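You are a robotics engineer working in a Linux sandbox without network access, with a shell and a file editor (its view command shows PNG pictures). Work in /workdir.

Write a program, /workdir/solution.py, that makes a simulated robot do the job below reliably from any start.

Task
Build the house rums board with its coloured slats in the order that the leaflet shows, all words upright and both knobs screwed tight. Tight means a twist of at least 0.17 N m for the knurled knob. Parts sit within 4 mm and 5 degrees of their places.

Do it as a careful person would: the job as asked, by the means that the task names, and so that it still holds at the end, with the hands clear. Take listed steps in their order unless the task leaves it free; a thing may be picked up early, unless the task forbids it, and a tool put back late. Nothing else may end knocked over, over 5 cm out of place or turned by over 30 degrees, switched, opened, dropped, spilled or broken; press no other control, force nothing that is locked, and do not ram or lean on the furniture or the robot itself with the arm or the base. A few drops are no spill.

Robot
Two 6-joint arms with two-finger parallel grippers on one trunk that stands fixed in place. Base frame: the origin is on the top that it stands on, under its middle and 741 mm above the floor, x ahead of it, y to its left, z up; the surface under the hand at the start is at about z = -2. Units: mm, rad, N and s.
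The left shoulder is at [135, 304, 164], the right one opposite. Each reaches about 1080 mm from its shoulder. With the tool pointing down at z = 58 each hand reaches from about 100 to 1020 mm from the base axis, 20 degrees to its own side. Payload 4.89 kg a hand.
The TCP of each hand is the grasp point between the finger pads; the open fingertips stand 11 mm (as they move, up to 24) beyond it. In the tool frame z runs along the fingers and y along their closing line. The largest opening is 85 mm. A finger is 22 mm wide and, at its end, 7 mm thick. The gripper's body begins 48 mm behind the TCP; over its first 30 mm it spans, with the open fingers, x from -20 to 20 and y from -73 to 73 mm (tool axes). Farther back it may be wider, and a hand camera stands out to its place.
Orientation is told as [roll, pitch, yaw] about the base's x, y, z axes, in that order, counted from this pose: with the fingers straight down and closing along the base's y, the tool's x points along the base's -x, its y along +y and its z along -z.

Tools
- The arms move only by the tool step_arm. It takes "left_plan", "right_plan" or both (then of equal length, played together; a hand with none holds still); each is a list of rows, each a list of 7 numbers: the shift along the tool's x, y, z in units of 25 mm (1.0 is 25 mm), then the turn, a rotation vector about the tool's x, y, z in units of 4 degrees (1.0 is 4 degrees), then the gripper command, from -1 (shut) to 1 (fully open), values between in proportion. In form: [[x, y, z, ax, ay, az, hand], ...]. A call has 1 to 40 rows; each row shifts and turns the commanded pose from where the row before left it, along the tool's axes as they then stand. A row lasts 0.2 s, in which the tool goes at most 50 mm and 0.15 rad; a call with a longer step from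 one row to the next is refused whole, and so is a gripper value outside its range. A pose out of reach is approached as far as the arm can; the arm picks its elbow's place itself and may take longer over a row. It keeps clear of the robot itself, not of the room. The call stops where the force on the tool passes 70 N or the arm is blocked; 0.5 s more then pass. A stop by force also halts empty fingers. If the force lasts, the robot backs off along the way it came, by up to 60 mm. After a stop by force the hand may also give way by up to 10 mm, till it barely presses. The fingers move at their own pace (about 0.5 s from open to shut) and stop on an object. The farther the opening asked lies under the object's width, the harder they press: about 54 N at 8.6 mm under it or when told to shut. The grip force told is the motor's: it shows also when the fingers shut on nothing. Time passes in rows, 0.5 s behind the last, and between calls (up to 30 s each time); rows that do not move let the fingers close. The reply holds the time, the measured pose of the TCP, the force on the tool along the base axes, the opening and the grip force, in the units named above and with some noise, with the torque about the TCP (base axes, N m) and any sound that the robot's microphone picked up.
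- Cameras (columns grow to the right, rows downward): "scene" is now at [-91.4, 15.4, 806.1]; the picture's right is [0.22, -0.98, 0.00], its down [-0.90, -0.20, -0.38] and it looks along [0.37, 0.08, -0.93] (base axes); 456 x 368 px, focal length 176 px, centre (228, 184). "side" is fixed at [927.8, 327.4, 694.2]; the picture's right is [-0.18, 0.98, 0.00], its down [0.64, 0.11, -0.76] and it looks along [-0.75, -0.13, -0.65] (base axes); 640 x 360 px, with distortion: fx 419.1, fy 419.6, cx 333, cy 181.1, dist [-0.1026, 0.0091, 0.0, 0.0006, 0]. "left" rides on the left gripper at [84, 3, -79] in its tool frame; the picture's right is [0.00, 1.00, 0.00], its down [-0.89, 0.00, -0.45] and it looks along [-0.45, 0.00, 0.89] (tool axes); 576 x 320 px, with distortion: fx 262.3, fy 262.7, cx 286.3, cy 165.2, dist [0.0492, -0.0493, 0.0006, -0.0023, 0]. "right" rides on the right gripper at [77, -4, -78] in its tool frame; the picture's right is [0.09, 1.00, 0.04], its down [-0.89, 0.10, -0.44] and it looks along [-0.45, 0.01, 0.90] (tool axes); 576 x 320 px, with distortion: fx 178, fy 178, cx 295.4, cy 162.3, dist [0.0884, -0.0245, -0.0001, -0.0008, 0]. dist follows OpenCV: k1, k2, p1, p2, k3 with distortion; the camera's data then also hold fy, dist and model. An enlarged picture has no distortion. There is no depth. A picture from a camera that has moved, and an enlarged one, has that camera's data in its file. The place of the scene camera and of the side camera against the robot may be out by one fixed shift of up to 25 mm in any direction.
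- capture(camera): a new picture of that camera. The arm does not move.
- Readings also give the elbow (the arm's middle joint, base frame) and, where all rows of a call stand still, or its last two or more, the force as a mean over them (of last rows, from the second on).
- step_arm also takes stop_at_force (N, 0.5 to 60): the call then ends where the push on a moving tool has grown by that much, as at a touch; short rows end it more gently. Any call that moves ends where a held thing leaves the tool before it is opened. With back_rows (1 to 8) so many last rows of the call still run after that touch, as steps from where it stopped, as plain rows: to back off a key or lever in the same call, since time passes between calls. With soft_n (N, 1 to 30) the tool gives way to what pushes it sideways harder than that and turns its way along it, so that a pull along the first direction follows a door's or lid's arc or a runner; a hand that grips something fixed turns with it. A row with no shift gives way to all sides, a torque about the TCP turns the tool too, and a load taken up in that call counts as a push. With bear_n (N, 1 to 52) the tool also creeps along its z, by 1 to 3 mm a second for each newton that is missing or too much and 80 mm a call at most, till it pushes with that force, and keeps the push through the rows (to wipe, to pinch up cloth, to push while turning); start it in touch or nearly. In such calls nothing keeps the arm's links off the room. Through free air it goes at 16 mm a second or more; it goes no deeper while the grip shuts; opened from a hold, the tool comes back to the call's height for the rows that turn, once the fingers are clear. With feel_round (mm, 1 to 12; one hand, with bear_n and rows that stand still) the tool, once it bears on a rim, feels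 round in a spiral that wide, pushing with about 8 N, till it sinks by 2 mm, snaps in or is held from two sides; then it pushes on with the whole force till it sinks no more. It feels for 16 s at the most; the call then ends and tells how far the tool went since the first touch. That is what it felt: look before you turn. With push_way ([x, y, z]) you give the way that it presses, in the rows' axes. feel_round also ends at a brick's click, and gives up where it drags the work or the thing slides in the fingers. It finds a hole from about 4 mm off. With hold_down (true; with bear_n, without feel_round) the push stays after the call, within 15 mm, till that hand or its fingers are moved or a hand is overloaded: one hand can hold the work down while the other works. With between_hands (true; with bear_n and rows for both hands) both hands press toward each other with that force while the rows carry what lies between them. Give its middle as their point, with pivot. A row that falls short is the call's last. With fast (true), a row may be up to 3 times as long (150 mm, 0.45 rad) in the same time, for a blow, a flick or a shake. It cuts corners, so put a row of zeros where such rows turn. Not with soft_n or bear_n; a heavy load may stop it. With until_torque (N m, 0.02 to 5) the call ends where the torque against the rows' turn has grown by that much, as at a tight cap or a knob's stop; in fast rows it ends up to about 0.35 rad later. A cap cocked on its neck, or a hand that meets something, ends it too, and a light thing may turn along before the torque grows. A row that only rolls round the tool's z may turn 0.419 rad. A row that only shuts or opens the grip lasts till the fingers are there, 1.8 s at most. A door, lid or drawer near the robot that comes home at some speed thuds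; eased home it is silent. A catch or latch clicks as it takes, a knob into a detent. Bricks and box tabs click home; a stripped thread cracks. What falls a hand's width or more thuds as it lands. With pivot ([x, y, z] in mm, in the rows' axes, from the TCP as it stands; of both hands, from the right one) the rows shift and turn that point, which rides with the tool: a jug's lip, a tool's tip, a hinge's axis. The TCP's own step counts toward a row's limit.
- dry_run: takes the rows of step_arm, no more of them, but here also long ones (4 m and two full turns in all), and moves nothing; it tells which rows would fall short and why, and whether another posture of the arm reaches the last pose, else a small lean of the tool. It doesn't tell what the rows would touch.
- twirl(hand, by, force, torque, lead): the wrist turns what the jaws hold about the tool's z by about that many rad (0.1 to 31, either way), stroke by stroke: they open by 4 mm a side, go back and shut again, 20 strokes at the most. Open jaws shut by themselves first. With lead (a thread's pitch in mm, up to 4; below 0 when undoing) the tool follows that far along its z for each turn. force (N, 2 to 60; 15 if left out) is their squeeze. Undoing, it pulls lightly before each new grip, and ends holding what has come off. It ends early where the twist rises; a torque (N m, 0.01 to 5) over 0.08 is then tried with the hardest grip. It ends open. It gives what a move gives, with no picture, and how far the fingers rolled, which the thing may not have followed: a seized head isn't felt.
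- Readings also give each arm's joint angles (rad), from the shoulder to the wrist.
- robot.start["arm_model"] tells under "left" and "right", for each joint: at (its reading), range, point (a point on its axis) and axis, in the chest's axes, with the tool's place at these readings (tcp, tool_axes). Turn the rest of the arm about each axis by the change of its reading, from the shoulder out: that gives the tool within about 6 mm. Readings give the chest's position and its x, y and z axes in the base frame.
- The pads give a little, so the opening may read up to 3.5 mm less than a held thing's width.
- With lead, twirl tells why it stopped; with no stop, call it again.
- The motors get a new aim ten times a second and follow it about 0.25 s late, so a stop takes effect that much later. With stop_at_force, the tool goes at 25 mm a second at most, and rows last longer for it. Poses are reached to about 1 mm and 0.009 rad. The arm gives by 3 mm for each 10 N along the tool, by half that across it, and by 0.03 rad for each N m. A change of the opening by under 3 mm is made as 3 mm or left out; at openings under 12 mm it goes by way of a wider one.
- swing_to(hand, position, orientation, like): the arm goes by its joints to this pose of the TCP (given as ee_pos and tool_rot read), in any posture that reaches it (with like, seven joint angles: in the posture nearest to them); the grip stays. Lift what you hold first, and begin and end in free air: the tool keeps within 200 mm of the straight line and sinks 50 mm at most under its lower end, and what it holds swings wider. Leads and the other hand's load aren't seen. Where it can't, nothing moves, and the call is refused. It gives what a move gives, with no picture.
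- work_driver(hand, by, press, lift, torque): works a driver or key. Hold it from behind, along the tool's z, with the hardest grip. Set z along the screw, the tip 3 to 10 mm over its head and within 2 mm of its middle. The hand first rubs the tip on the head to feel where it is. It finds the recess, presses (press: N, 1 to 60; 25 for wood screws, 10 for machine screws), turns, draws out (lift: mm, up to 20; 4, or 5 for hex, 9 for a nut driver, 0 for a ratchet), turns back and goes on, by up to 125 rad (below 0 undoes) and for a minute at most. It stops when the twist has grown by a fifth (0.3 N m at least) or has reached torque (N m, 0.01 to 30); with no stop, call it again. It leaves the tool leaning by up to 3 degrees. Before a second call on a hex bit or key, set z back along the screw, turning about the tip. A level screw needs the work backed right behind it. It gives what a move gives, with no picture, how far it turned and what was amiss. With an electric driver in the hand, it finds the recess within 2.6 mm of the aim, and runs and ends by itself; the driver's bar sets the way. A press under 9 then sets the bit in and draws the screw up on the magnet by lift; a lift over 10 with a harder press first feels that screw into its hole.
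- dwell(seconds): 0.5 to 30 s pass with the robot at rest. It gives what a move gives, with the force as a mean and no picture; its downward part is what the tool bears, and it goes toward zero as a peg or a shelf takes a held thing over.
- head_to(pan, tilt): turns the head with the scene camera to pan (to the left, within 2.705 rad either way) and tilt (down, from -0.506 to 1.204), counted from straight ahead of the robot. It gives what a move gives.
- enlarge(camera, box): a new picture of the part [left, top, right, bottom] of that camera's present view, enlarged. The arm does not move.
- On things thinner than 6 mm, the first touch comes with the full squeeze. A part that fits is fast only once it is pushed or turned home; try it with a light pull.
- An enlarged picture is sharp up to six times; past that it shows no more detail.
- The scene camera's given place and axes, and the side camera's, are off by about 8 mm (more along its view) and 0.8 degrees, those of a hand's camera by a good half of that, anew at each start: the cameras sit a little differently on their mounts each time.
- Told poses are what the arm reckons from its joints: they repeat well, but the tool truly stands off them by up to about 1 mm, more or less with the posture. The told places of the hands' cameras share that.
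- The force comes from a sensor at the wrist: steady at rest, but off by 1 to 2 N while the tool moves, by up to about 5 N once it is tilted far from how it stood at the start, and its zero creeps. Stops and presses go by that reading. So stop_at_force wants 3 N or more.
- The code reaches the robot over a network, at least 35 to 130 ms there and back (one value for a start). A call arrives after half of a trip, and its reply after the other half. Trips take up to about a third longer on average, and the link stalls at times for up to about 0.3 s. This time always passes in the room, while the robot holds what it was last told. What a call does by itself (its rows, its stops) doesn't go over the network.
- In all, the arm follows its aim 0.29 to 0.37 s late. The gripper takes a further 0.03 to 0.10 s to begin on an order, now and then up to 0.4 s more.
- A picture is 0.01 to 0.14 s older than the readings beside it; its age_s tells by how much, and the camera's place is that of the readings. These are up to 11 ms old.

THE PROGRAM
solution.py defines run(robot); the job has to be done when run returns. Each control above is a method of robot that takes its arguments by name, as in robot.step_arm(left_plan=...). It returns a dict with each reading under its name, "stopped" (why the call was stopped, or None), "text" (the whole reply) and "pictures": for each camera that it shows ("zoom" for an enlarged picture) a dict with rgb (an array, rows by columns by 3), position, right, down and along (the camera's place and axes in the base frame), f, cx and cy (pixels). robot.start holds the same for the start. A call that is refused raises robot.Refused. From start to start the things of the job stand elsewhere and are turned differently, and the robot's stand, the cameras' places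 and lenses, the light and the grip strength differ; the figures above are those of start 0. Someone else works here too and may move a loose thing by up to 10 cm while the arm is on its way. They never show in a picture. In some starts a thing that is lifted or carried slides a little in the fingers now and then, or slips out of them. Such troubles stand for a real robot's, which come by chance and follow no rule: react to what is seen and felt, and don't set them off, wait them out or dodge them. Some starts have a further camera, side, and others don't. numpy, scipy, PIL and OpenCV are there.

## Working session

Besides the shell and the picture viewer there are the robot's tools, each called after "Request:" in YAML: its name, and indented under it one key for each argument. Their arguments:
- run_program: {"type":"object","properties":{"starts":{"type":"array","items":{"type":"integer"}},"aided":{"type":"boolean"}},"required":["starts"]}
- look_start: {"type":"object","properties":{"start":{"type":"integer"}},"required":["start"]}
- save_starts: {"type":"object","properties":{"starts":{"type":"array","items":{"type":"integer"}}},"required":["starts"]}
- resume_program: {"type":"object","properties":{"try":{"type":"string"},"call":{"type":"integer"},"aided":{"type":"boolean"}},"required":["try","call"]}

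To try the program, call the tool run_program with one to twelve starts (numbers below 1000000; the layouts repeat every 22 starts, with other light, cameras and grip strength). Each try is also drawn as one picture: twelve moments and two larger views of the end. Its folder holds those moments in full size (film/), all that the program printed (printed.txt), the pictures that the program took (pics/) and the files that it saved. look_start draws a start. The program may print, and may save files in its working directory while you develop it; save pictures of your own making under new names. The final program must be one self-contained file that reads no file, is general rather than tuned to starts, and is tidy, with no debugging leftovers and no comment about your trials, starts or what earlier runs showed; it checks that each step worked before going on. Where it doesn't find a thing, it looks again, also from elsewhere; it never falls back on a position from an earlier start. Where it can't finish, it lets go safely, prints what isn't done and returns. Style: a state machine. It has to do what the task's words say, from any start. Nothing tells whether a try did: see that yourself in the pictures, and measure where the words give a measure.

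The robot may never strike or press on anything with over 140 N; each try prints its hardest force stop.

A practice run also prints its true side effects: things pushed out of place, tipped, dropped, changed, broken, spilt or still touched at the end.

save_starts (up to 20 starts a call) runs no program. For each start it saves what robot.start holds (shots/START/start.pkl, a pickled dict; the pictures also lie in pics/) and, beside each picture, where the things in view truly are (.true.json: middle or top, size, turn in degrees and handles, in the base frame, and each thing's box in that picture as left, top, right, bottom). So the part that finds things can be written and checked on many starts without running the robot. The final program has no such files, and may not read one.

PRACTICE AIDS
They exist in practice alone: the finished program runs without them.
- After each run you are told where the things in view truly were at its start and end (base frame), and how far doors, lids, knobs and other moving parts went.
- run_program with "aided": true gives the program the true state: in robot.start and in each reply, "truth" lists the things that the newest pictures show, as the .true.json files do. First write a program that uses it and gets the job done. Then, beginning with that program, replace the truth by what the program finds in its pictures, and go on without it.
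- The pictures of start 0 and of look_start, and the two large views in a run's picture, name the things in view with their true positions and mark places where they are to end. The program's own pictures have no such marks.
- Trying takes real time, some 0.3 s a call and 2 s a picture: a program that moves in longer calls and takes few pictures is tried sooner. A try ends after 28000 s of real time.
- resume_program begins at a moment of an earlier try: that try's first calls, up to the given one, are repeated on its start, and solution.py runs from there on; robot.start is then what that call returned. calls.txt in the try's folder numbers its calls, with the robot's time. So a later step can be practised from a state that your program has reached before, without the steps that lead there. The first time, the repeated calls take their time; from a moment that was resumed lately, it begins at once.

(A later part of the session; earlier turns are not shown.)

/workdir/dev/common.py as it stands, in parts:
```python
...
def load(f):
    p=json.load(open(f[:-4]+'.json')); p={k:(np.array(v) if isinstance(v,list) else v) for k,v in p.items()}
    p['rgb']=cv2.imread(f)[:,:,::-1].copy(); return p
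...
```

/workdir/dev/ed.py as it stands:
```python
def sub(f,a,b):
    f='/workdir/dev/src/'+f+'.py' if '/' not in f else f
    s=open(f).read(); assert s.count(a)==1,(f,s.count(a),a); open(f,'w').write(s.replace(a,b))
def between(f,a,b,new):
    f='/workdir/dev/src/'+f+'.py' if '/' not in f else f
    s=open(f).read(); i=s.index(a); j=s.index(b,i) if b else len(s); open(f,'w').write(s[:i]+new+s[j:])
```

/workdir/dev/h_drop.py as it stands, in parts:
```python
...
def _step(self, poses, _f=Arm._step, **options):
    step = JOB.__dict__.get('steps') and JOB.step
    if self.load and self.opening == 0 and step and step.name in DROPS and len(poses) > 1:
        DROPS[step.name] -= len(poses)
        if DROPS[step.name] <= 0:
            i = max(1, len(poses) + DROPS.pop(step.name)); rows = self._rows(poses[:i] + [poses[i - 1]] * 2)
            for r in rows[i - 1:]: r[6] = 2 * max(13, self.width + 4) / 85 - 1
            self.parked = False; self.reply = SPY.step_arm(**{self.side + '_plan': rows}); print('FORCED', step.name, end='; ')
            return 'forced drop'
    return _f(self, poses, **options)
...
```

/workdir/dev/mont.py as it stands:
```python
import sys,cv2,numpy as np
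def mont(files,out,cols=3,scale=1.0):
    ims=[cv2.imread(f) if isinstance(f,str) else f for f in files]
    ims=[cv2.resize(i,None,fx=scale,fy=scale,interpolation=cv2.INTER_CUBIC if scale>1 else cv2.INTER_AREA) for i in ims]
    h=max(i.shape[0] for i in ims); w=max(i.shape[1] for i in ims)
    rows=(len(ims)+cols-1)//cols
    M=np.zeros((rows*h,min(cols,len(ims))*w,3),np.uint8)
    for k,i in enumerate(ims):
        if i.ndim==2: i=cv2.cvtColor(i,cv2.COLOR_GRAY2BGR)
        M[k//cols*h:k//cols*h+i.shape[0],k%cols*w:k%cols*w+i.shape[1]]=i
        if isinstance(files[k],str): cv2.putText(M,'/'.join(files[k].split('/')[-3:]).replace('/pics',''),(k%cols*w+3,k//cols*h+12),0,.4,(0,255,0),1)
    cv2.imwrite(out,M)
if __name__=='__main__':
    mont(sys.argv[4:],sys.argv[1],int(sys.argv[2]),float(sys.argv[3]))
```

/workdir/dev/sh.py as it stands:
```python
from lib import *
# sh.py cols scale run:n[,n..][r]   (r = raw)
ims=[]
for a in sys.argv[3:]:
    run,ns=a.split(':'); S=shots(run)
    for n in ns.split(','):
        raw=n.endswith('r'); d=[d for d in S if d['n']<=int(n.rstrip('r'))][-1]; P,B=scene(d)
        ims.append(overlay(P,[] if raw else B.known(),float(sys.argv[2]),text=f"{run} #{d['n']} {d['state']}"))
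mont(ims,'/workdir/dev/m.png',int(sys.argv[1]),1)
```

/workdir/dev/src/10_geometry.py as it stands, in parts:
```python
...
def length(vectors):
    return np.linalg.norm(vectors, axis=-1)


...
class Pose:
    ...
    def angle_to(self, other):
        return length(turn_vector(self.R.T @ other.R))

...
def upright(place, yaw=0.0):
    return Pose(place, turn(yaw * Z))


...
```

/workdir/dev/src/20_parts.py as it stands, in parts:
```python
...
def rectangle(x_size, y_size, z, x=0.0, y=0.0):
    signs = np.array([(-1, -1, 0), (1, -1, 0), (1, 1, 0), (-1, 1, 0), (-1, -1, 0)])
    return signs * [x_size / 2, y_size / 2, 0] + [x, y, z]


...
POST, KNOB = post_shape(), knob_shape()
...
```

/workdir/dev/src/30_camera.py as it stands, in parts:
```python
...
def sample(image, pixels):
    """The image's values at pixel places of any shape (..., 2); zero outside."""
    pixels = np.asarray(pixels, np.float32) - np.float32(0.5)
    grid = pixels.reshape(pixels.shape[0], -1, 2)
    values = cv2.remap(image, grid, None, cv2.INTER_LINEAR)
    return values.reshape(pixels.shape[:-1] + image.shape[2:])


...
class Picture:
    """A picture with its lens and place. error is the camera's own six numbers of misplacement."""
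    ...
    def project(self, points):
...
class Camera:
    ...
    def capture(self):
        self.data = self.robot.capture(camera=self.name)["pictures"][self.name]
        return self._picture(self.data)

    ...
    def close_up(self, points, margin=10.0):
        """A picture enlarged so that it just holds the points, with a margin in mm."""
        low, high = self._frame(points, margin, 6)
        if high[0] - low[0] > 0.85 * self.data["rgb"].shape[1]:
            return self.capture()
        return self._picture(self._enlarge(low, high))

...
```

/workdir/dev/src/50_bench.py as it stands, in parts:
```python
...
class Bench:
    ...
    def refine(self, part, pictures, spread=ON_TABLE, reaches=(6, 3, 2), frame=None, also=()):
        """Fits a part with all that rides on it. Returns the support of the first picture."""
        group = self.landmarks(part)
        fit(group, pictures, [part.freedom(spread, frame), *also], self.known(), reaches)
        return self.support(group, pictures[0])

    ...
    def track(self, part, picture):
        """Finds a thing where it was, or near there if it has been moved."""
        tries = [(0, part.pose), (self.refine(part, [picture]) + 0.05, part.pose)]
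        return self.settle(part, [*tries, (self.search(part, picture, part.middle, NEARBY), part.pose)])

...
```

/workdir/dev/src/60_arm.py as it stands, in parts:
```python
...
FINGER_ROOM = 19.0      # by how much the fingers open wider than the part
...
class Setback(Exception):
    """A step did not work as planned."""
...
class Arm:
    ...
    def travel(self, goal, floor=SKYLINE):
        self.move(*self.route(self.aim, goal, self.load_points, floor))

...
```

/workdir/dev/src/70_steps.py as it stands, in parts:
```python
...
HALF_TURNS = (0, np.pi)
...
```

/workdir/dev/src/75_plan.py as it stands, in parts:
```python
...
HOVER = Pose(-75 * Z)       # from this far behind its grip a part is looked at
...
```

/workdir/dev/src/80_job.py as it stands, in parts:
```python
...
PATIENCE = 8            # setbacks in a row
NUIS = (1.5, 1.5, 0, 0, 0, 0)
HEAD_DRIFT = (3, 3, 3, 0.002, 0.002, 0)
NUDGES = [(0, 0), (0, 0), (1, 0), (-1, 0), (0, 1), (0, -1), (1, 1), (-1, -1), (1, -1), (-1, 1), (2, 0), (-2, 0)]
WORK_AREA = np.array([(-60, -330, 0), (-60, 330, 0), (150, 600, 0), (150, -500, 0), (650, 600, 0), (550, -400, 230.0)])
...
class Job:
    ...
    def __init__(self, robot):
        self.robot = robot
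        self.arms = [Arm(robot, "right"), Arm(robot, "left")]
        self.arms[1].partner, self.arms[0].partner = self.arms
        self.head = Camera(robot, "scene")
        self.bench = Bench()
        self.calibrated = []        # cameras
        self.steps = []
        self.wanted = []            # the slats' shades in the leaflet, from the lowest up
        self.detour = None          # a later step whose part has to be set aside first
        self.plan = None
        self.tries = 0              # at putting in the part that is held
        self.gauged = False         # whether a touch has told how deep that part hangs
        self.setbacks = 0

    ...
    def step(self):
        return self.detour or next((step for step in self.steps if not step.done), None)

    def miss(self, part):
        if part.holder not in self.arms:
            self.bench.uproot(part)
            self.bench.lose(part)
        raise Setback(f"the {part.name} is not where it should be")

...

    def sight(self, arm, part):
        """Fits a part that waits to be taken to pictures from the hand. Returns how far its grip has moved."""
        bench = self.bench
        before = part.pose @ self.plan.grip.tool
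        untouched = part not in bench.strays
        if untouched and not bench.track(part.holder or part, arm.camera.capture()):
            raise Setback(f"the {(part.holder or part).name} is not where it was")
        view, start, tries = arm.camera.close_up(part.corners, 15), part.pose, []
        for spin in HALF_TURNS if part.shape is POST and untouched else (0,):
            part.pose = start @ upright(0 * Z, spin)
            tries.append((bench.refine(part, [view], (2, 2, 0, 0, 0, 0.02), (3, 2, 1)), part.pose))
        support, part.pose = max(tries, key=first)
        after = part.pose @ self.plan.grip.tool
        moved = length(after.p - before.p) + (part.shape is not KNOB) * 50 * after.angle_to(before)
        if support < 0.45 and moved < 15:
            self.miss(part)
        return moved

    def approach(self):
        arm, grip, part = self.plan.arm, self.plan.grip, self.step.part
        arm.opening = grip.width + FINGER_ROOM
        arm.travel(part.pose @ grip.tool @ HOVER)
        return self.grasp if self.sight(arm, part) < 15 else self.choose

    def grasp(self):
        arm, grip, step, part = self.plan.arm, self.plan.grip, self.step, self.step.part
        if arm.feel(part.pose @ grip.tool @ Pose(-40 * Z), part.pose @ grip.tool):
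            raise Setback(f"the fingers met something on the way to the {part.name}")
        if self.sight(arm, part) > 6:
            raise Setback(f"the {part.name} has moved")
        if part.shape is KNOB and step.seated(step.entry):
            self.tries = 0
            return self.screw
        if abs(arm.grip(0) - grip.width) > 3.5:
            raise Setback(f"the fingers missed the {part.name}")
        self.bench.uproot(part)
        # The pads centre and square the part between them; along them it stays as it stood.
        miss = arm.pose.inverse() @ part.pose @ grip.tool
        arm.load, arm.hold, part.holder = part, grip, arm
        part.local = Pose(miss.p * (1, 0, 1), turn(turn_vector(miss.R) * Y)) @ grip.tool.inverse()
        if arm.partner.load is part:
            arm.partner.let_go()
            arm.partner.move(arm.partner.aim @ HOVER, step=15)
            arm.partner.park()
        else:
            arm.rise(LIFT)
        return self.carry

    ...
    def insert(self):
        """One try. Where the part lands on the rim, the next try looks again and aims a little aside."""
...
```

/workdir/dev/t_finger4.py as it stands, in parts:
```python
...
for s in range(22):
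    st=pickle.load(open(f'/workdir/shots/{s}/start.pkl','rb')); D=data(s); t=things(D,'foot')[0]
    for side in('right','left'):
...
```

```bash
cd /workdir/dev && python3 - <<'E'
from ed import *
between('80_job','    def sight(self','    def grasp(self','''    def sight(self, arm, part):
        """Fits a part that waits to be taken to the hand's pictures of it. Returns how far its grip has moved."""
        bench, before = self.bench, part.pose @ self.plan.grip.tool
        untouched, held = part not in bench.strays, part.holder is arm.partner
        thing = untouched and part.holder or part
        if (untouched or held and not self.sightings) and not bench.track(thing, arm.camera.capture()):
            raise Setback(f"the {thing.name} is not where it was")
        self.sightings.insert(0, arm.camera.close_up(part.corners, 15))
        start, tries = part.pose, []
        for spin in HALF_TURNS if part.shape is POST and untouched else (0,):
            part.pose = start @ upright(0 * Z, spin)
            tries.append((bench.refine(part, self.sightings, (2, 2, 2 * held, 0, 0, 0.02), (3, 2, 1)), part.pose))
        support, part.pose = max(tries, key=first)
        after = part.pose @ self.plan.grip.tool
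        moved = length(after.p - before.p) + (part.shape is not KNOB) * 50 * after.angle_to(before)
        if support < 0.45 and moved < 15:
            self.miss(part)
        return moved

    def approach(self):
        arm, grip, part = self.plan.arm, self.plan.grip, self.step.part
        arm.opening, self.sightings = grip.width + FINGER_ROOM, []
        arm.travel(part.pose @ grip.tool @ HOVER)
        return self.grasp if self.sight(arm, part) < 15 else self.choose

''')
sub('80_job',"        self.tries = 0              # at","        self.sightings = []         # the hand's pictures of the part that it is about to take\n        self.tries = 0              # at")
sub('80_job',"NUIS = (1.5, 1.5, 0, 0, 0, 0)\nHEAD_DRIFT = (3, 3, 3, 0.002, 0.002, 0)\n","HEAD_DRIFT = (3, 3, 3, 0.002, 0.002, 0)     # how far the head's camera may be off,\nHEAD_TO_HAND = (1.5, 1.5, 0, 0, 0, 0)       # and further against a hand\n")
sub('80_job',"NUIS)","HEAD_TO_HAND)")
E
cd ..
grep -n "^==\|^!!\|plan " runs/030_start21/log.txt | sed -n '/knob/,$p' | cut -c1-200 | sed 's/  */ /g' | head -60
```

```text
526:== locate knob 1 call 394 t 650
527:== choose knob 1 call 394 t 650
529: plan board cpu 0.4 right at [ 0. 0. 26.5] x [ 0. -1. 0.] z [ 0. 0. -1.] seat [272.6 -22.4 208.7] polar [ 0.8 430.4 316.1 0. 0. -0.3]
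530:== approach knob 1 call 397 t 656
535:== grasp knob 1 call 400 t 662
539:!! Setback('the knob is not where it was')
540:== recover knob 1 call 402 t 667
542:== survey knob 1 call 403 t 670
551:== locate knob 1 call 409 t 676
552:== choose knob 1 call 409 t 676
553: plan board cpu 0.3 left at [ 0. 0. 26.5] x [0. 1. 0.] z [ 0. 0. -1.] seat [272.8 -22.6 208.7] polar [ -0.8 472.5 316.1 0. 0. -0.2]
554:== approach knob 1 call 411 t 676
559:== grasp knob 1 call 414 t 683
566:== carry knob 1 call 419 t 691
567:== offer knob 1 call 419 t 691
569:!! Setback('the left arm: forced drop')
570:== recover knob 1 call 421 t 694
575:== survey knob 1 call 425 t 700
582:== locate knob 1 call 431 t 704
583:== examine knob 1 call 431 t 704
589:== survey knob 1 call 438 t 719
597:== locate knob 1 call 445 t 736
598:== look_around knob 1 call 445 t 736
601:== locate knob 1 call 448 t 742
602:== examine knob 1 call 448 t 742
607:== survey knob 1 call 456 t 758
614:== locate knob 1 call 462 t 768
615:== look_around knob 1 call 462 t 768
620:== locate knob 1 call 468 t 779
621:== examine knob 1 call 468 t 779
626:== survey knob 1 call 476 t 794
633:== locate knob 1 call 482 t 803
634:== look_around knob 1 call 482 t 803
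645:== locate knob 1 call 496 t 834
646:== examine knob 1 call 496 t 834
650:== choose knob 1 call 503 t 847
652: plan board cpu 0.3 right at [ 0. 0. 26.5] x [ 0. -1. 0.] z [ 0. 0. -1.] seat [272.7 -22.6 208.7] polar [ 0.8 430.3 316.1 0. 0. -0.3]
653:== approach knob 1 call 506 t 860
656:== grasp knob 1 call 508 t 867
661:== carry knob 1 call 512 t 874
662:== offer knob 1 call 512 t 874
669:== gauge knob 1 call 517 t 881
674:== align knob 1 call 521 t 886
680:== insert knob 1 call 525 t 889
683:== screw knob 1 call 527 t 893
685:== screw knob 1 call 528 t 955
687:== screw knob 1 call 529 t 1016
689:== tighten knob 1 call 530 t 1051
696:== release knob 1 call 536 t 1063
699:== check knob 1 call 538 t 1066
705:== locate knob 2 call 542 t 1071
706:== choose knob 2 call 542 t 1071
707: plan board cpu 0.1 None
708: plan other hand cpu 0.1 None
709: plan table cpu 0.7 None
710:== make_room knob 2 call 542 t 1071
711:!! Setback('no arm can take the knob to its place')
712:== recover knob 2 call 542 t 1071
714:== survey knob 2 call 543 t 1076
720:== locate knob 2 call 549 t 1081
```

```bash
cd /workdir; grep -n "knob" runs/030_start21/log.txt | grep -v "^[0-9]*:==" | sed 's/  */ /g' | cut -c1-170 | sed -n '1,60p' | grep -n "find\|identify\|DROP\|set_down\|!!" ; cd dev; python3 sh.py 2 1.0 030_start21:431,549
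```

```text
1:63: find knob 1.00 moved [150.1 20.1 -6.6] [0. 0. 0.] ERR [-1.9 1.1 -1.7] yaw -84.0 tilt est 0.0 true 0 knur
2:64: find knob 1.00 moved [385.2 -28.4 -6.6] [ 0. 0. -0.3] ERR [-0.8 -0.5 -1.7] yaw -46.3 tilt est 0.0 true 0 knur
14:539:!! Setback('the knob is not where it was')
17:549: find knob 1.00 moved [ 4.1 89.3 0. ] [ 0. 0. -0.4] ERR [-1.7 0.9 -1.7] yaw -84.1 tilt est 0.0 true 0 knur
18:550: find knob 0.00 moved [0. 0. 0.] [0. 0. 0.] ERR [-1.8 -0.7 -1.7] yaw -46.0 tilt est 0.0 true 0 knur
25:572:DROP knob from [222. 63. 291.] [([-55.0, -334.0, 2.0], 106.0, 180), ([386.0, -28.0, 2.0], 46.0, 0)]
26:580: find knob 1.00 moved [-442.7 -303. 0. ] [0. 0. 0.] ERR [-3.7 2.6 -1.7] yaw 74.0 tilt est 0.0 true 180 knur
27:581: find knob 1.00 moved [-219.6 454.6 -254.3] [ 4.7 0.3 -11.5] ERR [-469.9 495.3 -11.6] yaw -45.6 tilt est 5.0 true 0 knur
28:588: identify knob 0.00 moved [10.7 33.8 -6.7] [ -8.4 -15.7 -2. ] ERR [-455.8 501.9 184.9] yaw -47.8 tilt est 15.3 true 0 knur
30:596: find knob 0.00 moved [0. 0. 0.] [0. 0. 0.] ERR [-455.8 501.9 184.9] yaw -47.8 tilt est 15.3 true 0 knur
31:600: find knob 1.00 moved [ 157. -526.1 -65.2] [ 0.5 12.6 2.6] ERR [-317. -9.7 51.7] yaw -45.9 tilt est 3.8 true 0 knur
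32:606: identify knob 0.00 moved [32.2 62.3 4.9] [43.3 -4.6 2. ] ERR [-279.3 89.7 23.6] yaw -45.4 tilt est 40.7 true 0 knur
34:613: find knob 0.00 moved [0. 0. 0.] [0. 0. 0.] ERR [-279.3 89.7 23.6] yaw -45.4 tilt est 40.7 true 0 knur
35:617: find knob 0.00 moved [0. 0. 0.] [0. 0. 0.] ERR [-279.3 89.7 23.6] yaw -45.4 tilt est 40.7 true 0 knur
36:619: find knob 1.00 moved [-171.2 -20.4 8.2] [-44.4 9.8 -3.9] ERR [-15.7 336.8 39.8] yaw 73.8 tilt est 5.4 true 180 knur
37:625: identify knob 0.00 moved [-33.6 40.5 -0.2] [-0.9 12.4 -6.8] ERR [-99.8 367.9 29.5] yaw 65.8 tilt est 16.3 true 180 knur
39:632: find knob 0.00 moved [0. 0. 0.] [0. 0. 0.] ERR [-99.8 367.9 29.5] yaw 65.8 tilt est 16.3 true 180 knur
40:636: find knob 0.00 moved [0. 0. 0.] [0. 0. 0.] ERR [-99.8 367.9 29.5] yaw 65.8 tilt est 16.3 true 180 knur
41:638: find knob 0.00 moved [0. 0. 0.] [0. 0. 0.] ERR [-99.8 367.9 29.5] yaw 65.8 tilt est 16.3 true 180 knur
42:641: find knob 0.00 moved [0. 0. 0.] [0. 0. 0.] ERR [-99.8 367.9 29.5] yaw 65.8 tilt est 16.3 true 180 knur
43:644: find knob 1.00 moved [483.7 -15.5 107.7] [ 5.1 -14.2 7.3] ERR [ 1.3 -0.9 -6.1] yaw -46.0 tilt est 1.2 true 0 knur
44:649: identify knob 1.00 moved [-1.1 1.2 4.4] [ 0.2 -1.2 4. ] ERR [ 0. 0.2 -1.7] yaw -42.0 tilt est 0.0 true 0 knur
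50:711:!! Setback('no arm can take the knob to its place')
59:744:!! Setback('the knob does not stand on the table')
```

View /workdir/dev/m.png

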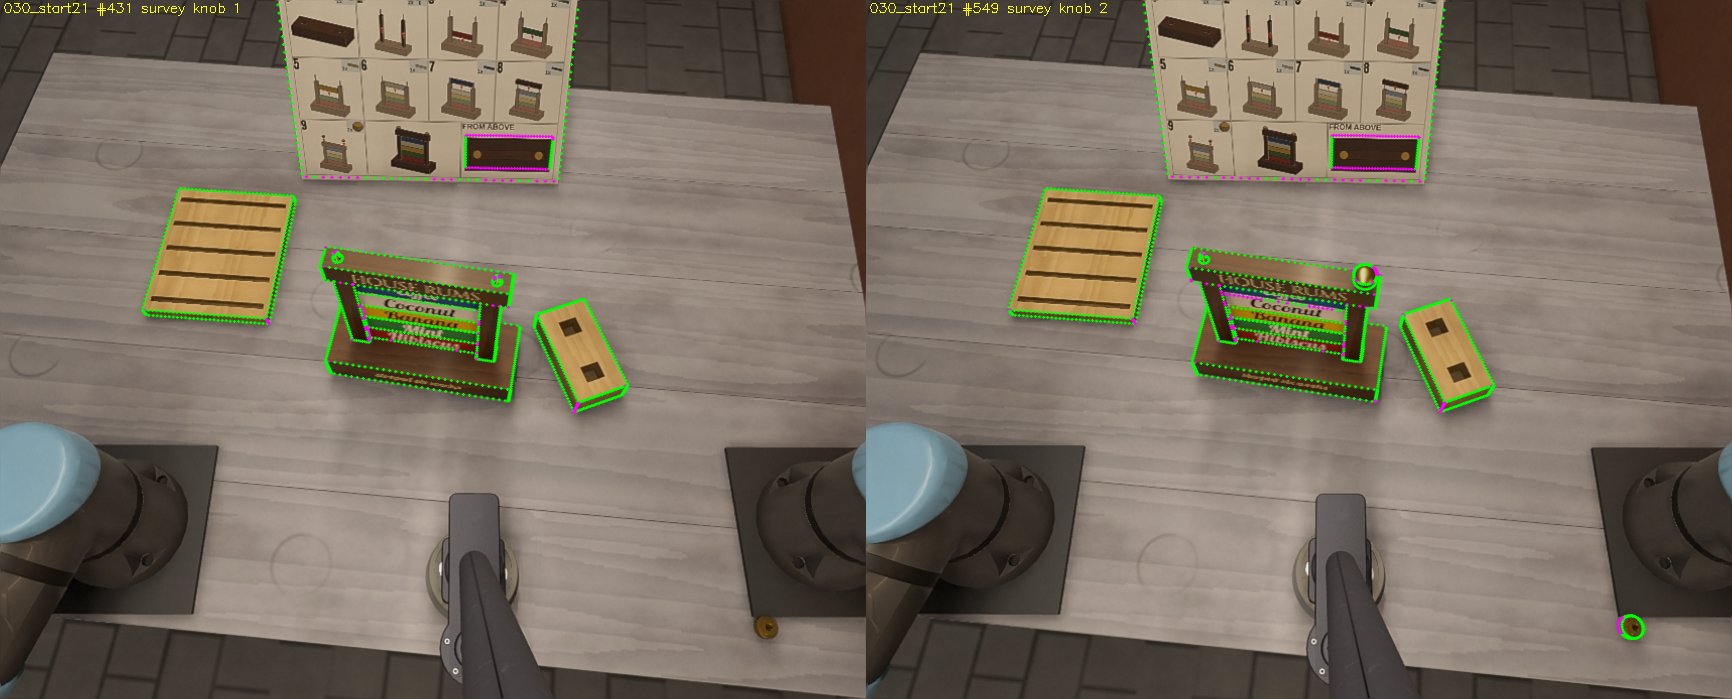

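```bash
cd /workdir; sed -n 722,746p runs/030_start21/log.txt | sed "s/step_arm //; s/, /,/g; s/  */ /g" | cut -c1-200; for r in 4 6 5; do echo "--- $r"; grep "^!!\|plan \|DROP\|identify\|== make_room\|== examine" runs/030_start$r/log.txt | sed 's/  */ /g' | sed -n '/DROP/,$p' | cut -c1-200 | awk '/no arm/{n++} n<2' | tail -16; done
```

```text
 plan board cpu 0.1 None
 plan other hand cpu 0.1 None
 plan table cpu 0.7 right at [-12. 0. 28.8] x [0.9 0. 0.5] z [ 0.5 0. -0.9] seat [ 480. -300. -6.6] polar [ -0.2 496.9 70.7 0.5 0.3 -0.5]
== approach knob 2 call 551 t 1081
 #552 r [-108.0,-332.7,87.4] [0.002,0.531,3.142] [0.5,1.6,0.9] [-0.14,0.11,-0.09] 43.0
 refine knob 0.97 moved [ 3. -2.7 0. ] [0. 0. 0.] ERR [-1.1 -0.4 -1.7] yaw 73.8 tilt est 0.0 true 180 knur
 search knob 0.97 moved [ 0. -0. 0.] [0. 0. 0.] ERR [-1.1 -0.5 -1.7] yaw 73.8 tilt est 0.0 true 180 knur
 refine knob 0.84 moved [0.2 0.3 0. ] [0. 0. 0.] ERR [-0.9 -0.1 -1.7] yaw 73.8 tilt est 0.0 true 180 knur
== grasp knob 2 call 554 t 1088
 #555 r {'stop_at_force': 5} [-67.8,-334.7,22.1] [0.002,0.519,3.14] [0.0,1.2,0.9] [-0.1,0.06,-0.06] 43.0
 refine knob 0.97 moved [-0.5 -0. 0. ] [ 0. 0. -0.] ERR [-1.4 -0.1 -1.7] yaw 73.8 tilt est 0.0 true 180 knur
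 search knob 0.97 moved [-0. -0. 0.] [ 0. 0. -0.] ERR [-1.4 -0.1 -1.7] yaw 73.8 tilt est 0.0 true 180 knur
 refine knob 0.88 moved [-0.1 0. 0. ] [0. 0. 0.] ERR [-1.5 -0.1 -1.7] yaw 73.8 tilt est 0.0 true 180 knur
 #558 r [-67.8,-334.9,22.1] [0.002,0.519,3.14] [0.3,1.2,0.9] [-0.1,0.09,-0.07] 23.1
 #559 r [-67.2,-334.6,58.2] [0.002,0.519,3.14] [0.1,1.4,-0.3] [-0.12,0.02,-0.08] 23.1
== carry knob 2 call 559 t 1096
== set_down knob 2 call 559 t 1096
 #560 r [488.2,-308.1,313.8] [0.003,0.517,-0.786] [0.1,0.2,-1.1] [-0.07,0.02,-0.03] 23.1
 #561 r [488.0,-307.8,92.2] [0.001,0.519,-0.784] [0.3,-0.2,-0.5] [-0.03,0.01,-0.02] 23.1
 inhand knob ['0.83','0.51'] moved [-0.1 0.4 -4.9] [ 0. -0. -0.] ERR [-1.4 0.3 -6.5] yaw 74.1 tilt est 0.0 true 180 knur
 #564 r [488.2,-307.8,97.6] [0.001,0.519,-0.784] [0.6,0.0,-1.1] [-0.03,0.07,-0.02] 23.1
 #565 r {'stop_at_force': 4} [487.8,-307.4,22.7] [0.001,0.519,-0.784] [0.0,-0.3,-0.2] [-0.03,-0.04,-0.05] 23.1
!! Setback('the knob does not stand on the table')
== recover knob 2 call 565 t 1114
 #566 r [487.8,-307.4,22.8] [0.001,0.519,-0.784] [0.0,-0.3,-0.2] [-0.03,-0.05,-0.05] 23.1
--- 4
 identify slat 1.00 moved [-0.2 1.4 30.9] [ -1.1 179.5 2.2] ERR [-1.1 0.8 0.4] yaw -0.2 tilt est 90.0 true 90 mint
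 plan board cpu 0.0 None
 plan other hand cpu 0.0 None
 plan table cpu 0.0 None
== make_room slat 1 call 196 t 350
 plan table cpu 0.4 None
== make_room slat 2 call 196 t 350
!! Setback('no arm can take the slat to its place')
== examine slat 1 call 203 t 369
 identify slat 1.00 moved [0.3 0. 0. ] [ -0.2 -0. -180. ] ERR [ 1. -0.8 0.3] yaw -0.2 tilt est 90.0 true 90 mint
 plan board cpu 0.0 None
 plan other hand cpu 0.0 None
 plan table cpu 0.0 None
== make_room slat 1 call 210 t 384
 plan table cpu 0.3 None
== make_room slat 2 call 210 t 384
--- 6
DROP slat from [249. 269. 300.] []
== examine slat 3 call 208 t 333
 identify slat 1.00 moved [-8.2 31.7 35.8] [ -3.6 -110.8 137.7] 
 plan board cpu 0.0 None
 plan other hand cpu 0.4 None
 plan table cpu 0.6 None
== make_room slat 3 call 216 t 360
!! Setback('no arm can take the slat to its place')
== examine slat 3 call 223 t 380
 identify slat 1.00 moved [-1.7 0.3 -0. ] [ -0. -0. -179.6] 
 plan board cpu 0.0 None
 plan other hand cpu 0.3 None
 plan table cpu 0.5 None
== make_room slat 3 call 231 t 404
--- 5
 plan table cpu 0.1 None
== make_room post 1 call 141 t 275
!! Setback('no arm can take the post to its place')
== examine post 1 call 151 t 308
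 identify post 0.00 moved [109.8 -8.2 5.4] [-71. -47.8 -38. ] ERR [ 5. 102. -24.7] yaw 38.3 tilt est 12.8 true 0 groo
== examine post 1 call 167 t 355
 identify post 1.00 moved [ 12.9 -39.5 133.1] [ 75.2 -4. -162.7] ERR [ 3.2 102.6 80.5] yaw 42.0 tilt est 90.0 true 0 groo
 plan board cpu 0.0 None
 plan other hand cpu 2.9 right at [ 0. -15.4 46.9] x [ 0. 0. -1.] z [0. 1. 0.] seat [450. 80. 336.3] polar [ 0.7 362.4 222.1 -1.6 0. 0. ]
!! Setback('the right arm: out of reach')
== examine post 1 call 187 t 412
 identify post 1.00 moved [ 6.5 -0.8 109. ] [-174. -18.9 -10.7] ERR [-225.7 30.6 130.3] yaw -4.4 tilt est 85.1 true 0 groo
 plan board cpu 0.0 None
 plan other hand cpu 0.1 None
 plan table cpu 0.1 None
== make_room post 1 call 194 t 427
```

```bash
cd /workdir/dev; python3 sh.py 2 1.0 030_start4:203,196 030_start6:223,216 030_start5:148,141
```

```text
(no output)
```

View /workdir/dev/m.png

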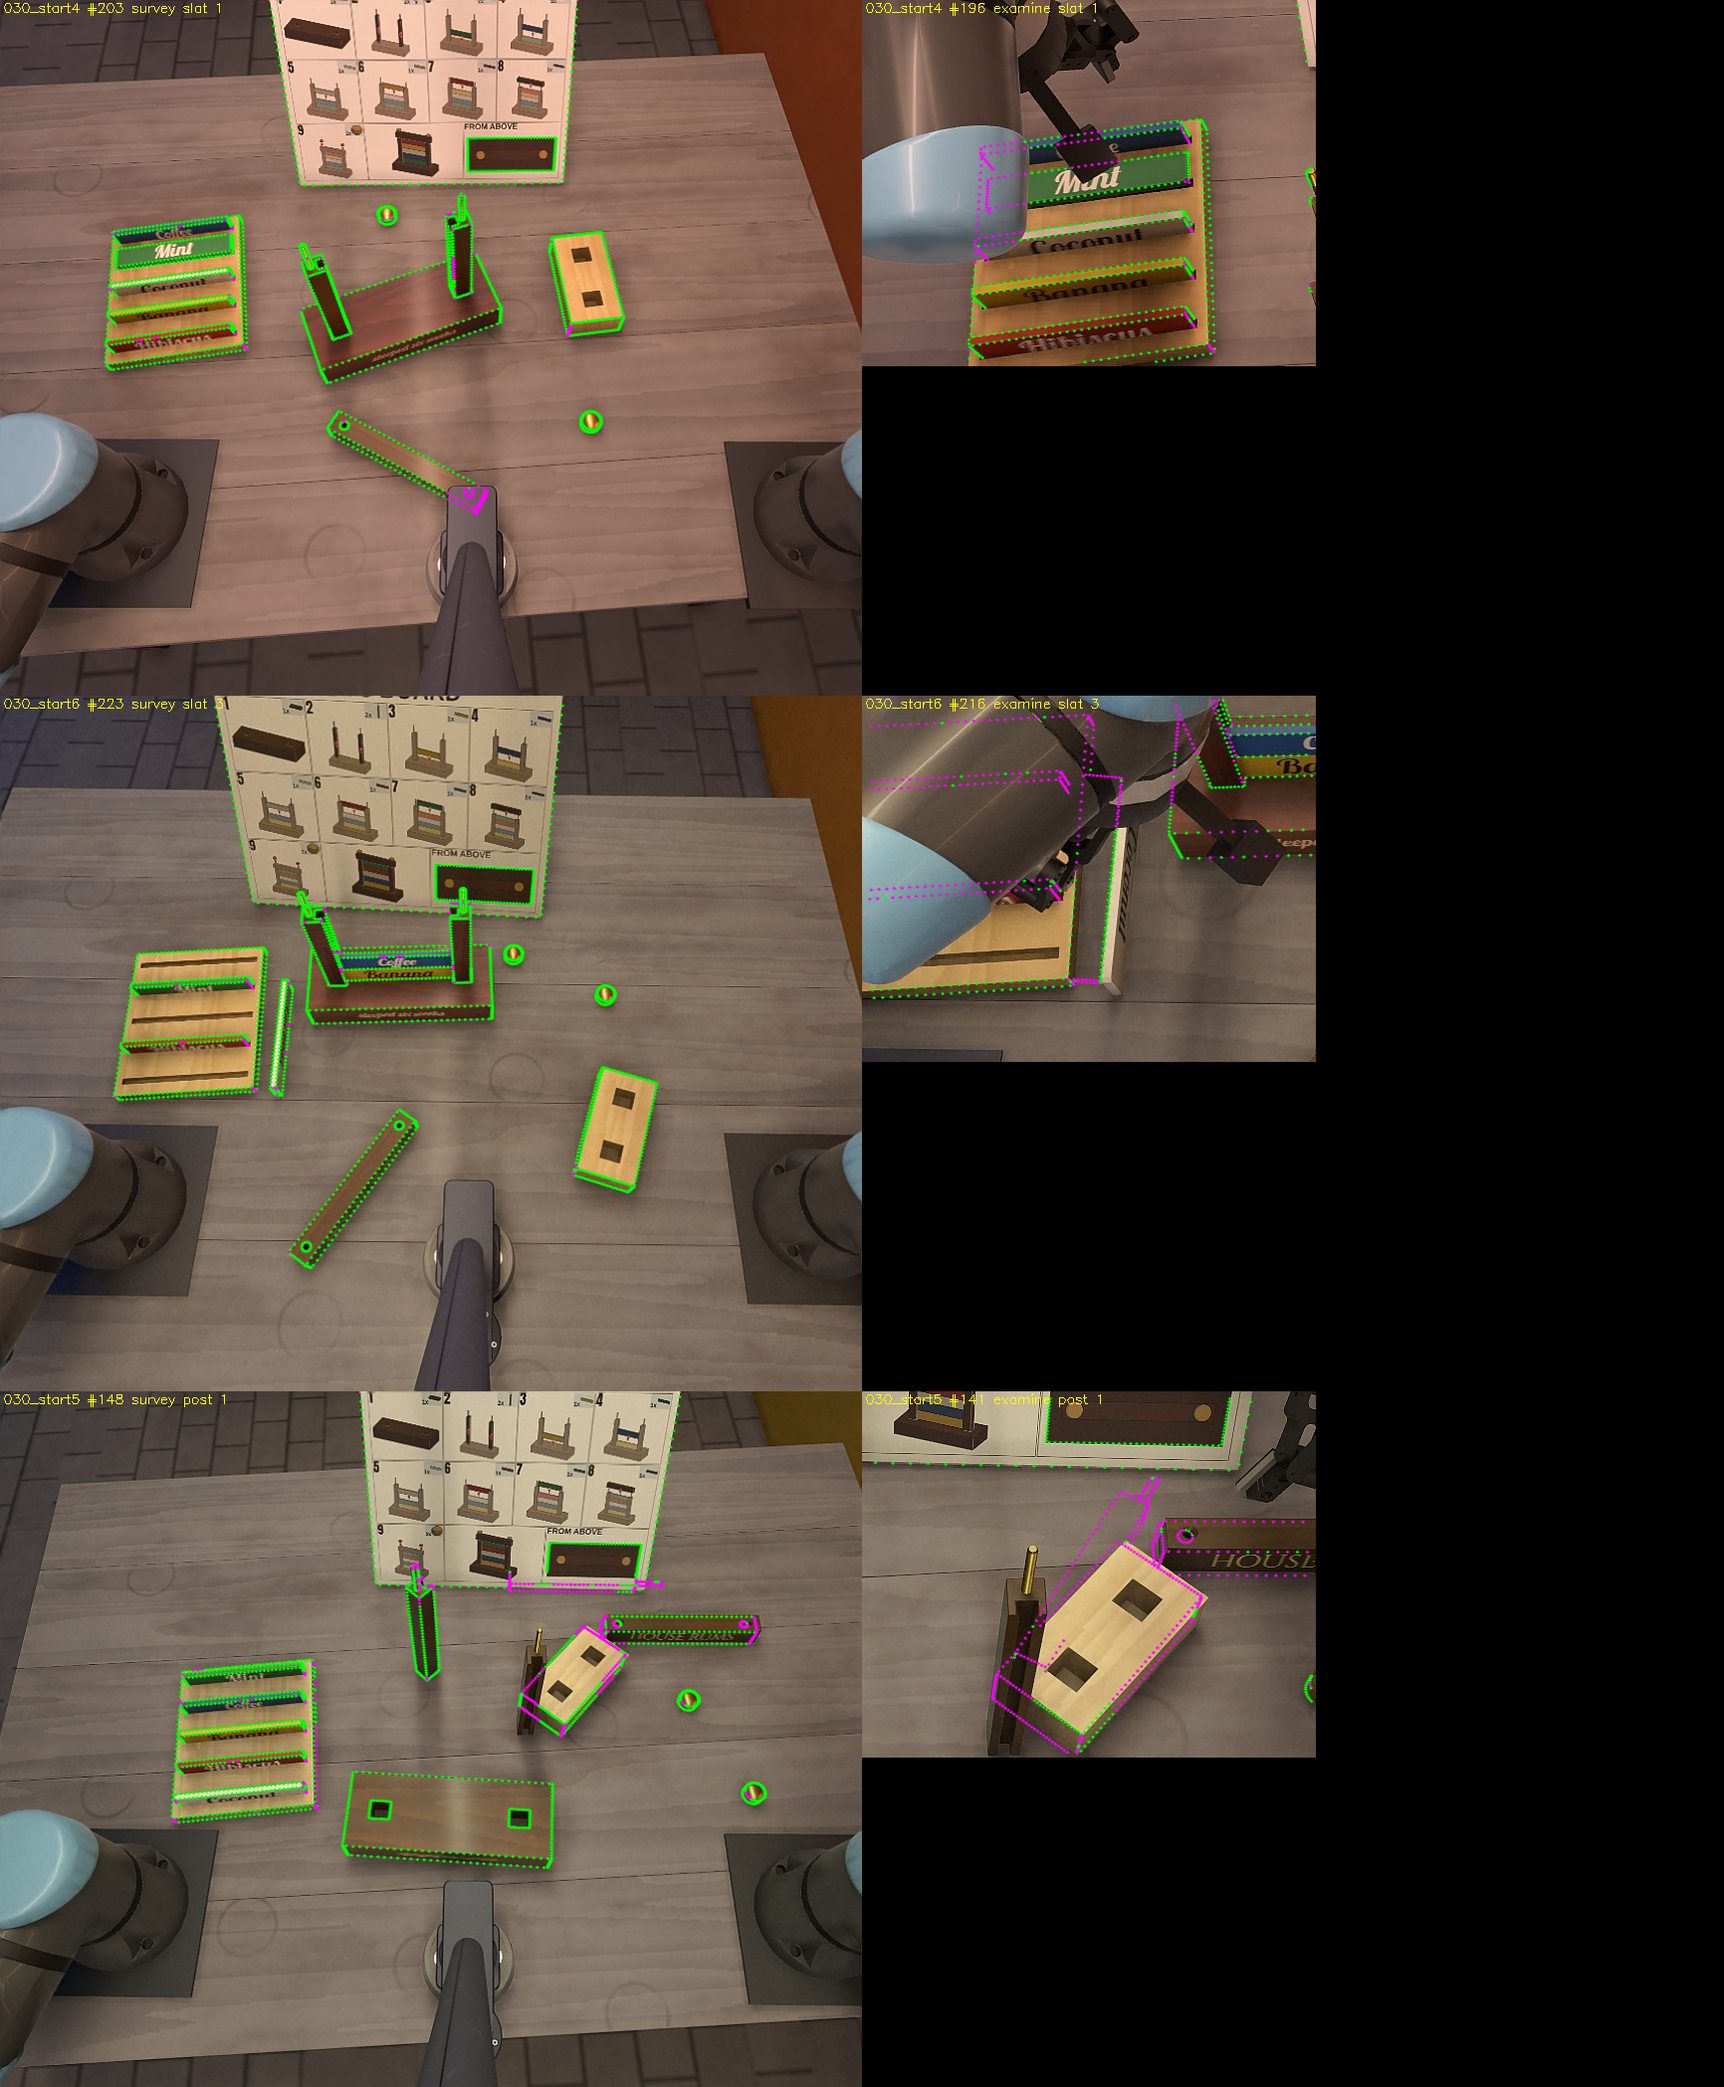

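```bash
cd /workdir
for r in 5 14; do echo "--- $r"; grep -n -B4 "!!.*out of reach" runs/030_start$r/log.txt | sed "s/step_arm //; s/, /,/g; s/  */ /g" | cut -c1-290 | head -22; done; grep -c "out of reach" runs/02[789]*/log.txt runs/030*/log.txt | grep -v ":0"
```

```text
--- 5
233- plan board cpu 0.0 None
234- plan other hand cpu 2.9 right at [ 0. -15.4 46.9] x [ 0. 0. -1.] z [0. 1. 0.] seat [450. 80. 336.3] polar [ 0.7 362.4 222.1 -1.6 0. 0. ]
235-== approach post 1 call 176 t 370
236- #177 r [291.3,-46.4,110.5] [-0.012,0.042,2.338] [-0.4,1.5,31.7] [-1.32,-1.03,-0.03] 43.3
237:!! Setback('the right arm: out of reach')
--
326-== locate post 1 call 243 t 565
327-== examine post 1 call 243 t 565
328- #245 r [-32.0,241.6,219.9] [0.003,-0.403,2.695] [1.3,0.5,-0.9] [-0.07,0.21,0.07] 84.7
329- #247 r [-33.6,70.6,440.0] [0.06,-0.239,2.428] [0.7,1.2,-0.6] [-0.18,0.13,0.05] 84.7 right hand out of reach,approached as far as the arm can: row 9 (row 9: the arm would meet the robot's body; short by 25.0 mm and 0.035 rad)
330:!! Setback('the right arm: out of reach')
--
350-== locate post 1 call 260 t 604
351-== examine post 1 call 260 t 604
352- #262 r [-32.0,242.7,219.4] [0.002,-0.402,2.69] [2.2,0.8,-0.1] [-0.12,0.27,0.11] 84.7
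353- #264 r [-33.4,69.4,440.9] [0.061,-0.236,2.422] [-0.1,1.6,-1.1] [-0.23,0.02,0.04] 84.7 right hand out of reach,approached as far as the arm can: row 9 (row 9: the arm would meet the robot's body; short by 24.0 mm and 0.035 rad)
354:!! Setback('the right arm: out of reach')
--
374-== locate post 1 call 277 t 642
375-== examine post 1 call 277 t 642
376- #279 r [-31.8,243.4,220.0] [-0.001,-0.402,2.691] [0.6,0.2,-0.5] [-0.02,0.1,0.06] 84.7
377- #281 r [-32.5,69.7,440.5] [0.06,-0.241,2.421] [0.6,1.7,-0.3] [-0.25,0.1,0.06] 84.7 right hand out of reach,approached as far as the arm can: row 9 (row 9: the arm would meet the robot's body; short by 24.0 mm and 0.035 rad)
--- 14
499-== locate slat 2 call 369 t 664
500-== examine slat 2 call 369 t 664
501- #371 r [-99.7,231.5,216.1] [0.0,-0.405,-2.211] [-1.2,0.3,-1.1] [-0.07,-0.13,0.06] 85.2
502- #373 r [-87.5,69.8,428.7] [0.111,-0.239,-2.66] [-1.0,0.5,-1.1] [-0.1,-0.12,0.02] 85.2 right hand out of reach,approached as far as the arm can: row 9 (row 9: the arm would meet the robot's body; short by 13.0 mm and 0.035 rad)
503:!! Setback('the right arm: out of reach')
504-== recover slat 2 call 373 t 671
505- #374 r [-76.0,85.7,501.4] [0.113,-0.239,-2.658] [-0.4,0.5,-1.6] [-0.13,-0.06,0.0] 85.2
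506-== survey slat 2 call 374 t 674
507- #375 r [-73.4,26.5,530.1] [0.126,-0.168,-2.852] [-0.7,0.5,-1.1] [-0.09,-0.08,0.03] 85.2 right hand out of reach,approached as far as the arm can: row 3 (row 3: the arm would meet the robot's body; short by 34.0 mm and 0.105 rad)
508:!! Setback('the right arm: out of reach')
509-== recover slat 2 call 375 t 676
510- #376 r [-66.9,35.4,582.9] [0.126,-0.168,-2.85] [-0.8,0.2,-1.5] [-0.06,-0.09,0.0] 85.2 right hand out of reach,approached as far as the arm can: row 10 (row 10: the arm would meet the robot's body; short by 4.0 mm and 0.0 rad)
511-== survey slat 2 call 376 t 678
512- #377 r [-66.9,35.4,582.9] [0.126,-0.168,-2.85] [-0.8,0.2,-1.4] [-0.06,-0.1,0.01] 85.2 right hand out of reach,approached as far as the arm can: row 1 (row 1: the arm would meet the robot's body; short by 33.0 mm and 0.122 rad)
513:!! Setback('the right arm: out of reach')
514-== recover slat 2 call 377 t 679
515- #378 r [-66.9,35.4,582.9] [0.126,-0.168,-2.85] [-0.8,0.6,-1.2] [-0.12,-0.09,0.01] 85.2 right hand out of reach,approached as far as the arm can: row 1 (row 1: the arm would meet the robot's body; short by 6.0 mm and 0.0 rad)
516-== survey slat 2 call 378 t 680
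517- #379 r [-66.9,35.4,582.9] [0.126,-0.168,-2.85] [-1.0,0.5,-1.1] [-0.1,-0.13,0.01] 85.2 right hand out of reach,approached as far as the arm can: row 1 (row 1: the arm would meet the robot's body; short by 33.0 mm and 0.122 rad)
518:!! Setback('the right arm: out of reach')
runs/030_start0/log.txt:1
runs/030_start14/log.txt:11
runs/030_start2/log.txt:3
runs/030_start5/log.txt:12
```

```bash
cd /workdir; for r in 0 2; do echo "--- $r"; grep -n -B2 "out of reach" runs/030_start$r/log.txt | sed "s/step_arm //; s/, /,/g; s/  */ /g" | cut -c1-290 | head -12; done; cat dev/t_id.py; grep -B5 "does not stand" runs/030_start17/log.txt | sed "s/step_arm //; s/, /,/g; s/  */ /g" | cut -c1-200 | head
```

```text
--- 0
461- #309 l {'stop_at_force': 5} [-128.4,282.2,180.6] [-0.002,0.0,-1.9] [-0.6,0.0,1.4] [0.0,-0.1,-0.01] 27.9
462- #310 l {'stop_at_force': 5} [-128.3,282.5,60.3] [-0.002,0.0,-1.9] [-0.7,0.0,1.1] [0.0,-0.12,-0.01] 27.9
463: #311 l {'stop_at_force': 5} [-127.5,282.6,46.9] [-0.002,0.0,-1.9] [-0.6,-0.2,0.8] [0.04,-0.1,0.0] 27.9 left hand out of reach,approached as far as the arm can: row 6 (row 6: the arm would meet the robot's body; short by 3.0 mm and 0.0 rad)
--- 2
584-!! Setback('the rail is not where it should be')
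585-== recover rail call 438 t 759
586: #439 r [469.1,-54.3,554.6] [-0.003,0.255,0.875] [0.1,-0.2,-1.1] [-0.02,0.09,-0.03] 44.8 right hand out of reach,approached as far as the arm can: row 8 (row 8: joint 3 at its end (1 is at the shoulder); short by 8.0 mm and 0.0 rad)
--
610-!! Setback('the rail is not where it should be')
611-== recover rail call 456 t 793
612: #457 r [461.4,-48.2,563.5] [0.002,-0.26,-1.915] [0.3,-0.8,-1.2] [0.05,0.12,-0.03] 44.8 right hand out of reach,approached as far as the arm can: row 9 (row 9: joint 3 at its end (1 is at the shoulder); short by 4.0 mm and 0.0 rad)
613- #458 l [415.4,-135.1,430.2] [-1.568,0.009,1.156] [-5.2,-1.2,0.7] [0.07,0.2,0.46] 29.2
614: #459 l [416.0,-134.9,462.6] [-1.568,0.009,1.156] [-4.9,-1.0,0.6] [0.07,0.18,0.4] 29.2 left hand out of reach,approached as far as the arm can: row 7 (row 7: the arm would meet the other arm; short by 6.0 mm and 0.0 rad)
from t_fall import *
def run_(r):
    known={}; out=[]
    for k,c in enumerate(C):
        if c['run']!=r or sys.argv[1:] and str(k) not in sys.argv[1:]: continue
        P,B,part,t,ts=setup(c); t0=time.process_time()
        for i,(p,R) in known.items():
            if B.parts[i] is not part: B.parts[i].pose=Pose(p,R); B.missing.discard(B.parts[i])
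        V=[scene(v)[0] for v in c['views']]; V=V[1:]+V[:1]; n=0
        while True:
            f=B.find(part,P); d=length(P.project(centre(part))-P.project(np.array(t['centre'])))/P.pixels_per_mm(part.middle)
            if not f or d<50 or n>3: break
            part.decoys.append(part.middle); B.missing.add(part); n+=1
        m=B.merit(part,B.unexplained(P,part)); t1=time.process_time()
        s=f and d<50 and B.identify(part,V); e=centre(part)-t['centre']; tilt=np.degrees(np.arccos(np.clip(part.pose.R[2,2],-1,1)))
        good=s and length(e)<3 and abs(tilt-t['tilt'])<4
        if length(e)<8: known[B.parts.index(part)]=(part.pose.p,part.pose.R)
        out.append((k,good and not n,B.parts.index(part),part.pose.p,part.pose.R,length(e),'%s%d %s %d/%.0f found %d m %.2f decoys %d d %.0f id %d e %s %.0f+%.0fs'%('' if good else 'BAD ',k,c['state'][-4:],t['tilt'],tilt,f,m,n,d,s,e.round(1),t1-t0,time.process_time()-t1)))
    return out
if __name__=='__main__':
    R=sum(Pool(2).map(run_,sorted({c['run'] for c in C}),1),[]); pickle.dump(R,open('id.pkl','wb'))
    for r in R:
        if not r[1]: print(r[-1].replace('  ',' '))
    print(sum(r[1] for r in R),len(R))
== set_down slat 3 call 363 t 452
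 #364 l [465.3,-215.9,86.5] [0.009,0.37,0.766] [-1.1,0.8,1.9] [0.0,-0.24,0.05] 6.4
 inhand slat ['0.82','0.14'] moved [-1.4 -0. 0.5] [-0.1 -2.3 -0. ] ERR [44.4 0.2 2. ] yaw 0.8 tilt est 2.3 true 31 coff
 #367 l [466.4,-214.1,87.1] [0.018,0.41,0.77] [-0.9,0.5,1.3] [0.0,-0.19,0.02] 6.4
 #368 l {'stop_at_force': 4} [466.2,-213.6,54.6] [0.018,0.408,0.77] [-0.6,0.6,3.0] [0.08,-0.18,0.02] 6.4 stopped in row 13 (left hand): the force on the tool changed by as much as was asked; the comma
!! Setback('the slat does not stand on the table')
--
== set_down slat 3 call 377 t 477
 #378 l [467.2,-214.1,85.9] [0.016,0.409,0.771] [-0.8,1.3,1.6] [-0.08,-0.2,0.06] 6.4
 inhand slat ['0.83','0.16'] moved [-0.7 0. -1.1] [0. 0.7 0. ] ERR [43.2 0.2 0.7] yaw 0.9 tilt est 0.7 true 33 coff
```

```bash
cd /workdir; python3 - <<'E'
import glob,json
for s in range(40):
    T={}
    for f in glob.glob(f'shots/{s}/pics/*.true.json')+glob.glob(f'shots/{s}/*.true.json'):
        d=json.load(open(f))
        for t in (d if isinstance(d,list) else d.get('things',[])): T[t['name']]=t
    o=[(n[:14],[int(v) for v in t.get('centre',t.get('middle',[]))],[int(v) for v in t['size']]) for n,t in T.items() if not any(k in n for k in('slat','knob','grooved','foot','rail','block','leaflet'))]
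    if o: print(s,o)
E
```

```text
(no output)
```

```bash
cd /workdir/dev; cat > /tmp/a.py <<'E'
import sys; sys.path.insert(0,'/workdir/dev')
from lib import *
ims=[]
for s in range(40):
    d=pickle.load(open(f'/workdir/shots/{s}/start.pkl','rb'))['pictures']['scene']; P=Picture(d,np.zeros(6))
    y,x=np.meshgrid(np.arange(700,-600,-5.),np.arange(750,-100,-5.))
    im=sample(P.rgb,P.project(np.dstack([x,y,0*x])))[:,:,::-1].copy()
    cv2.rectangle(im,(80,54),(200,118),(0,255,0),1); cv2.putText(im,str(s),(2,12),0,.45,(0,255,255)); ims.append(im)
mont(ims,'/workdir/dev/m.png',7,1)
E
python3 /tmp/a.py
```

```text
(no output)
```

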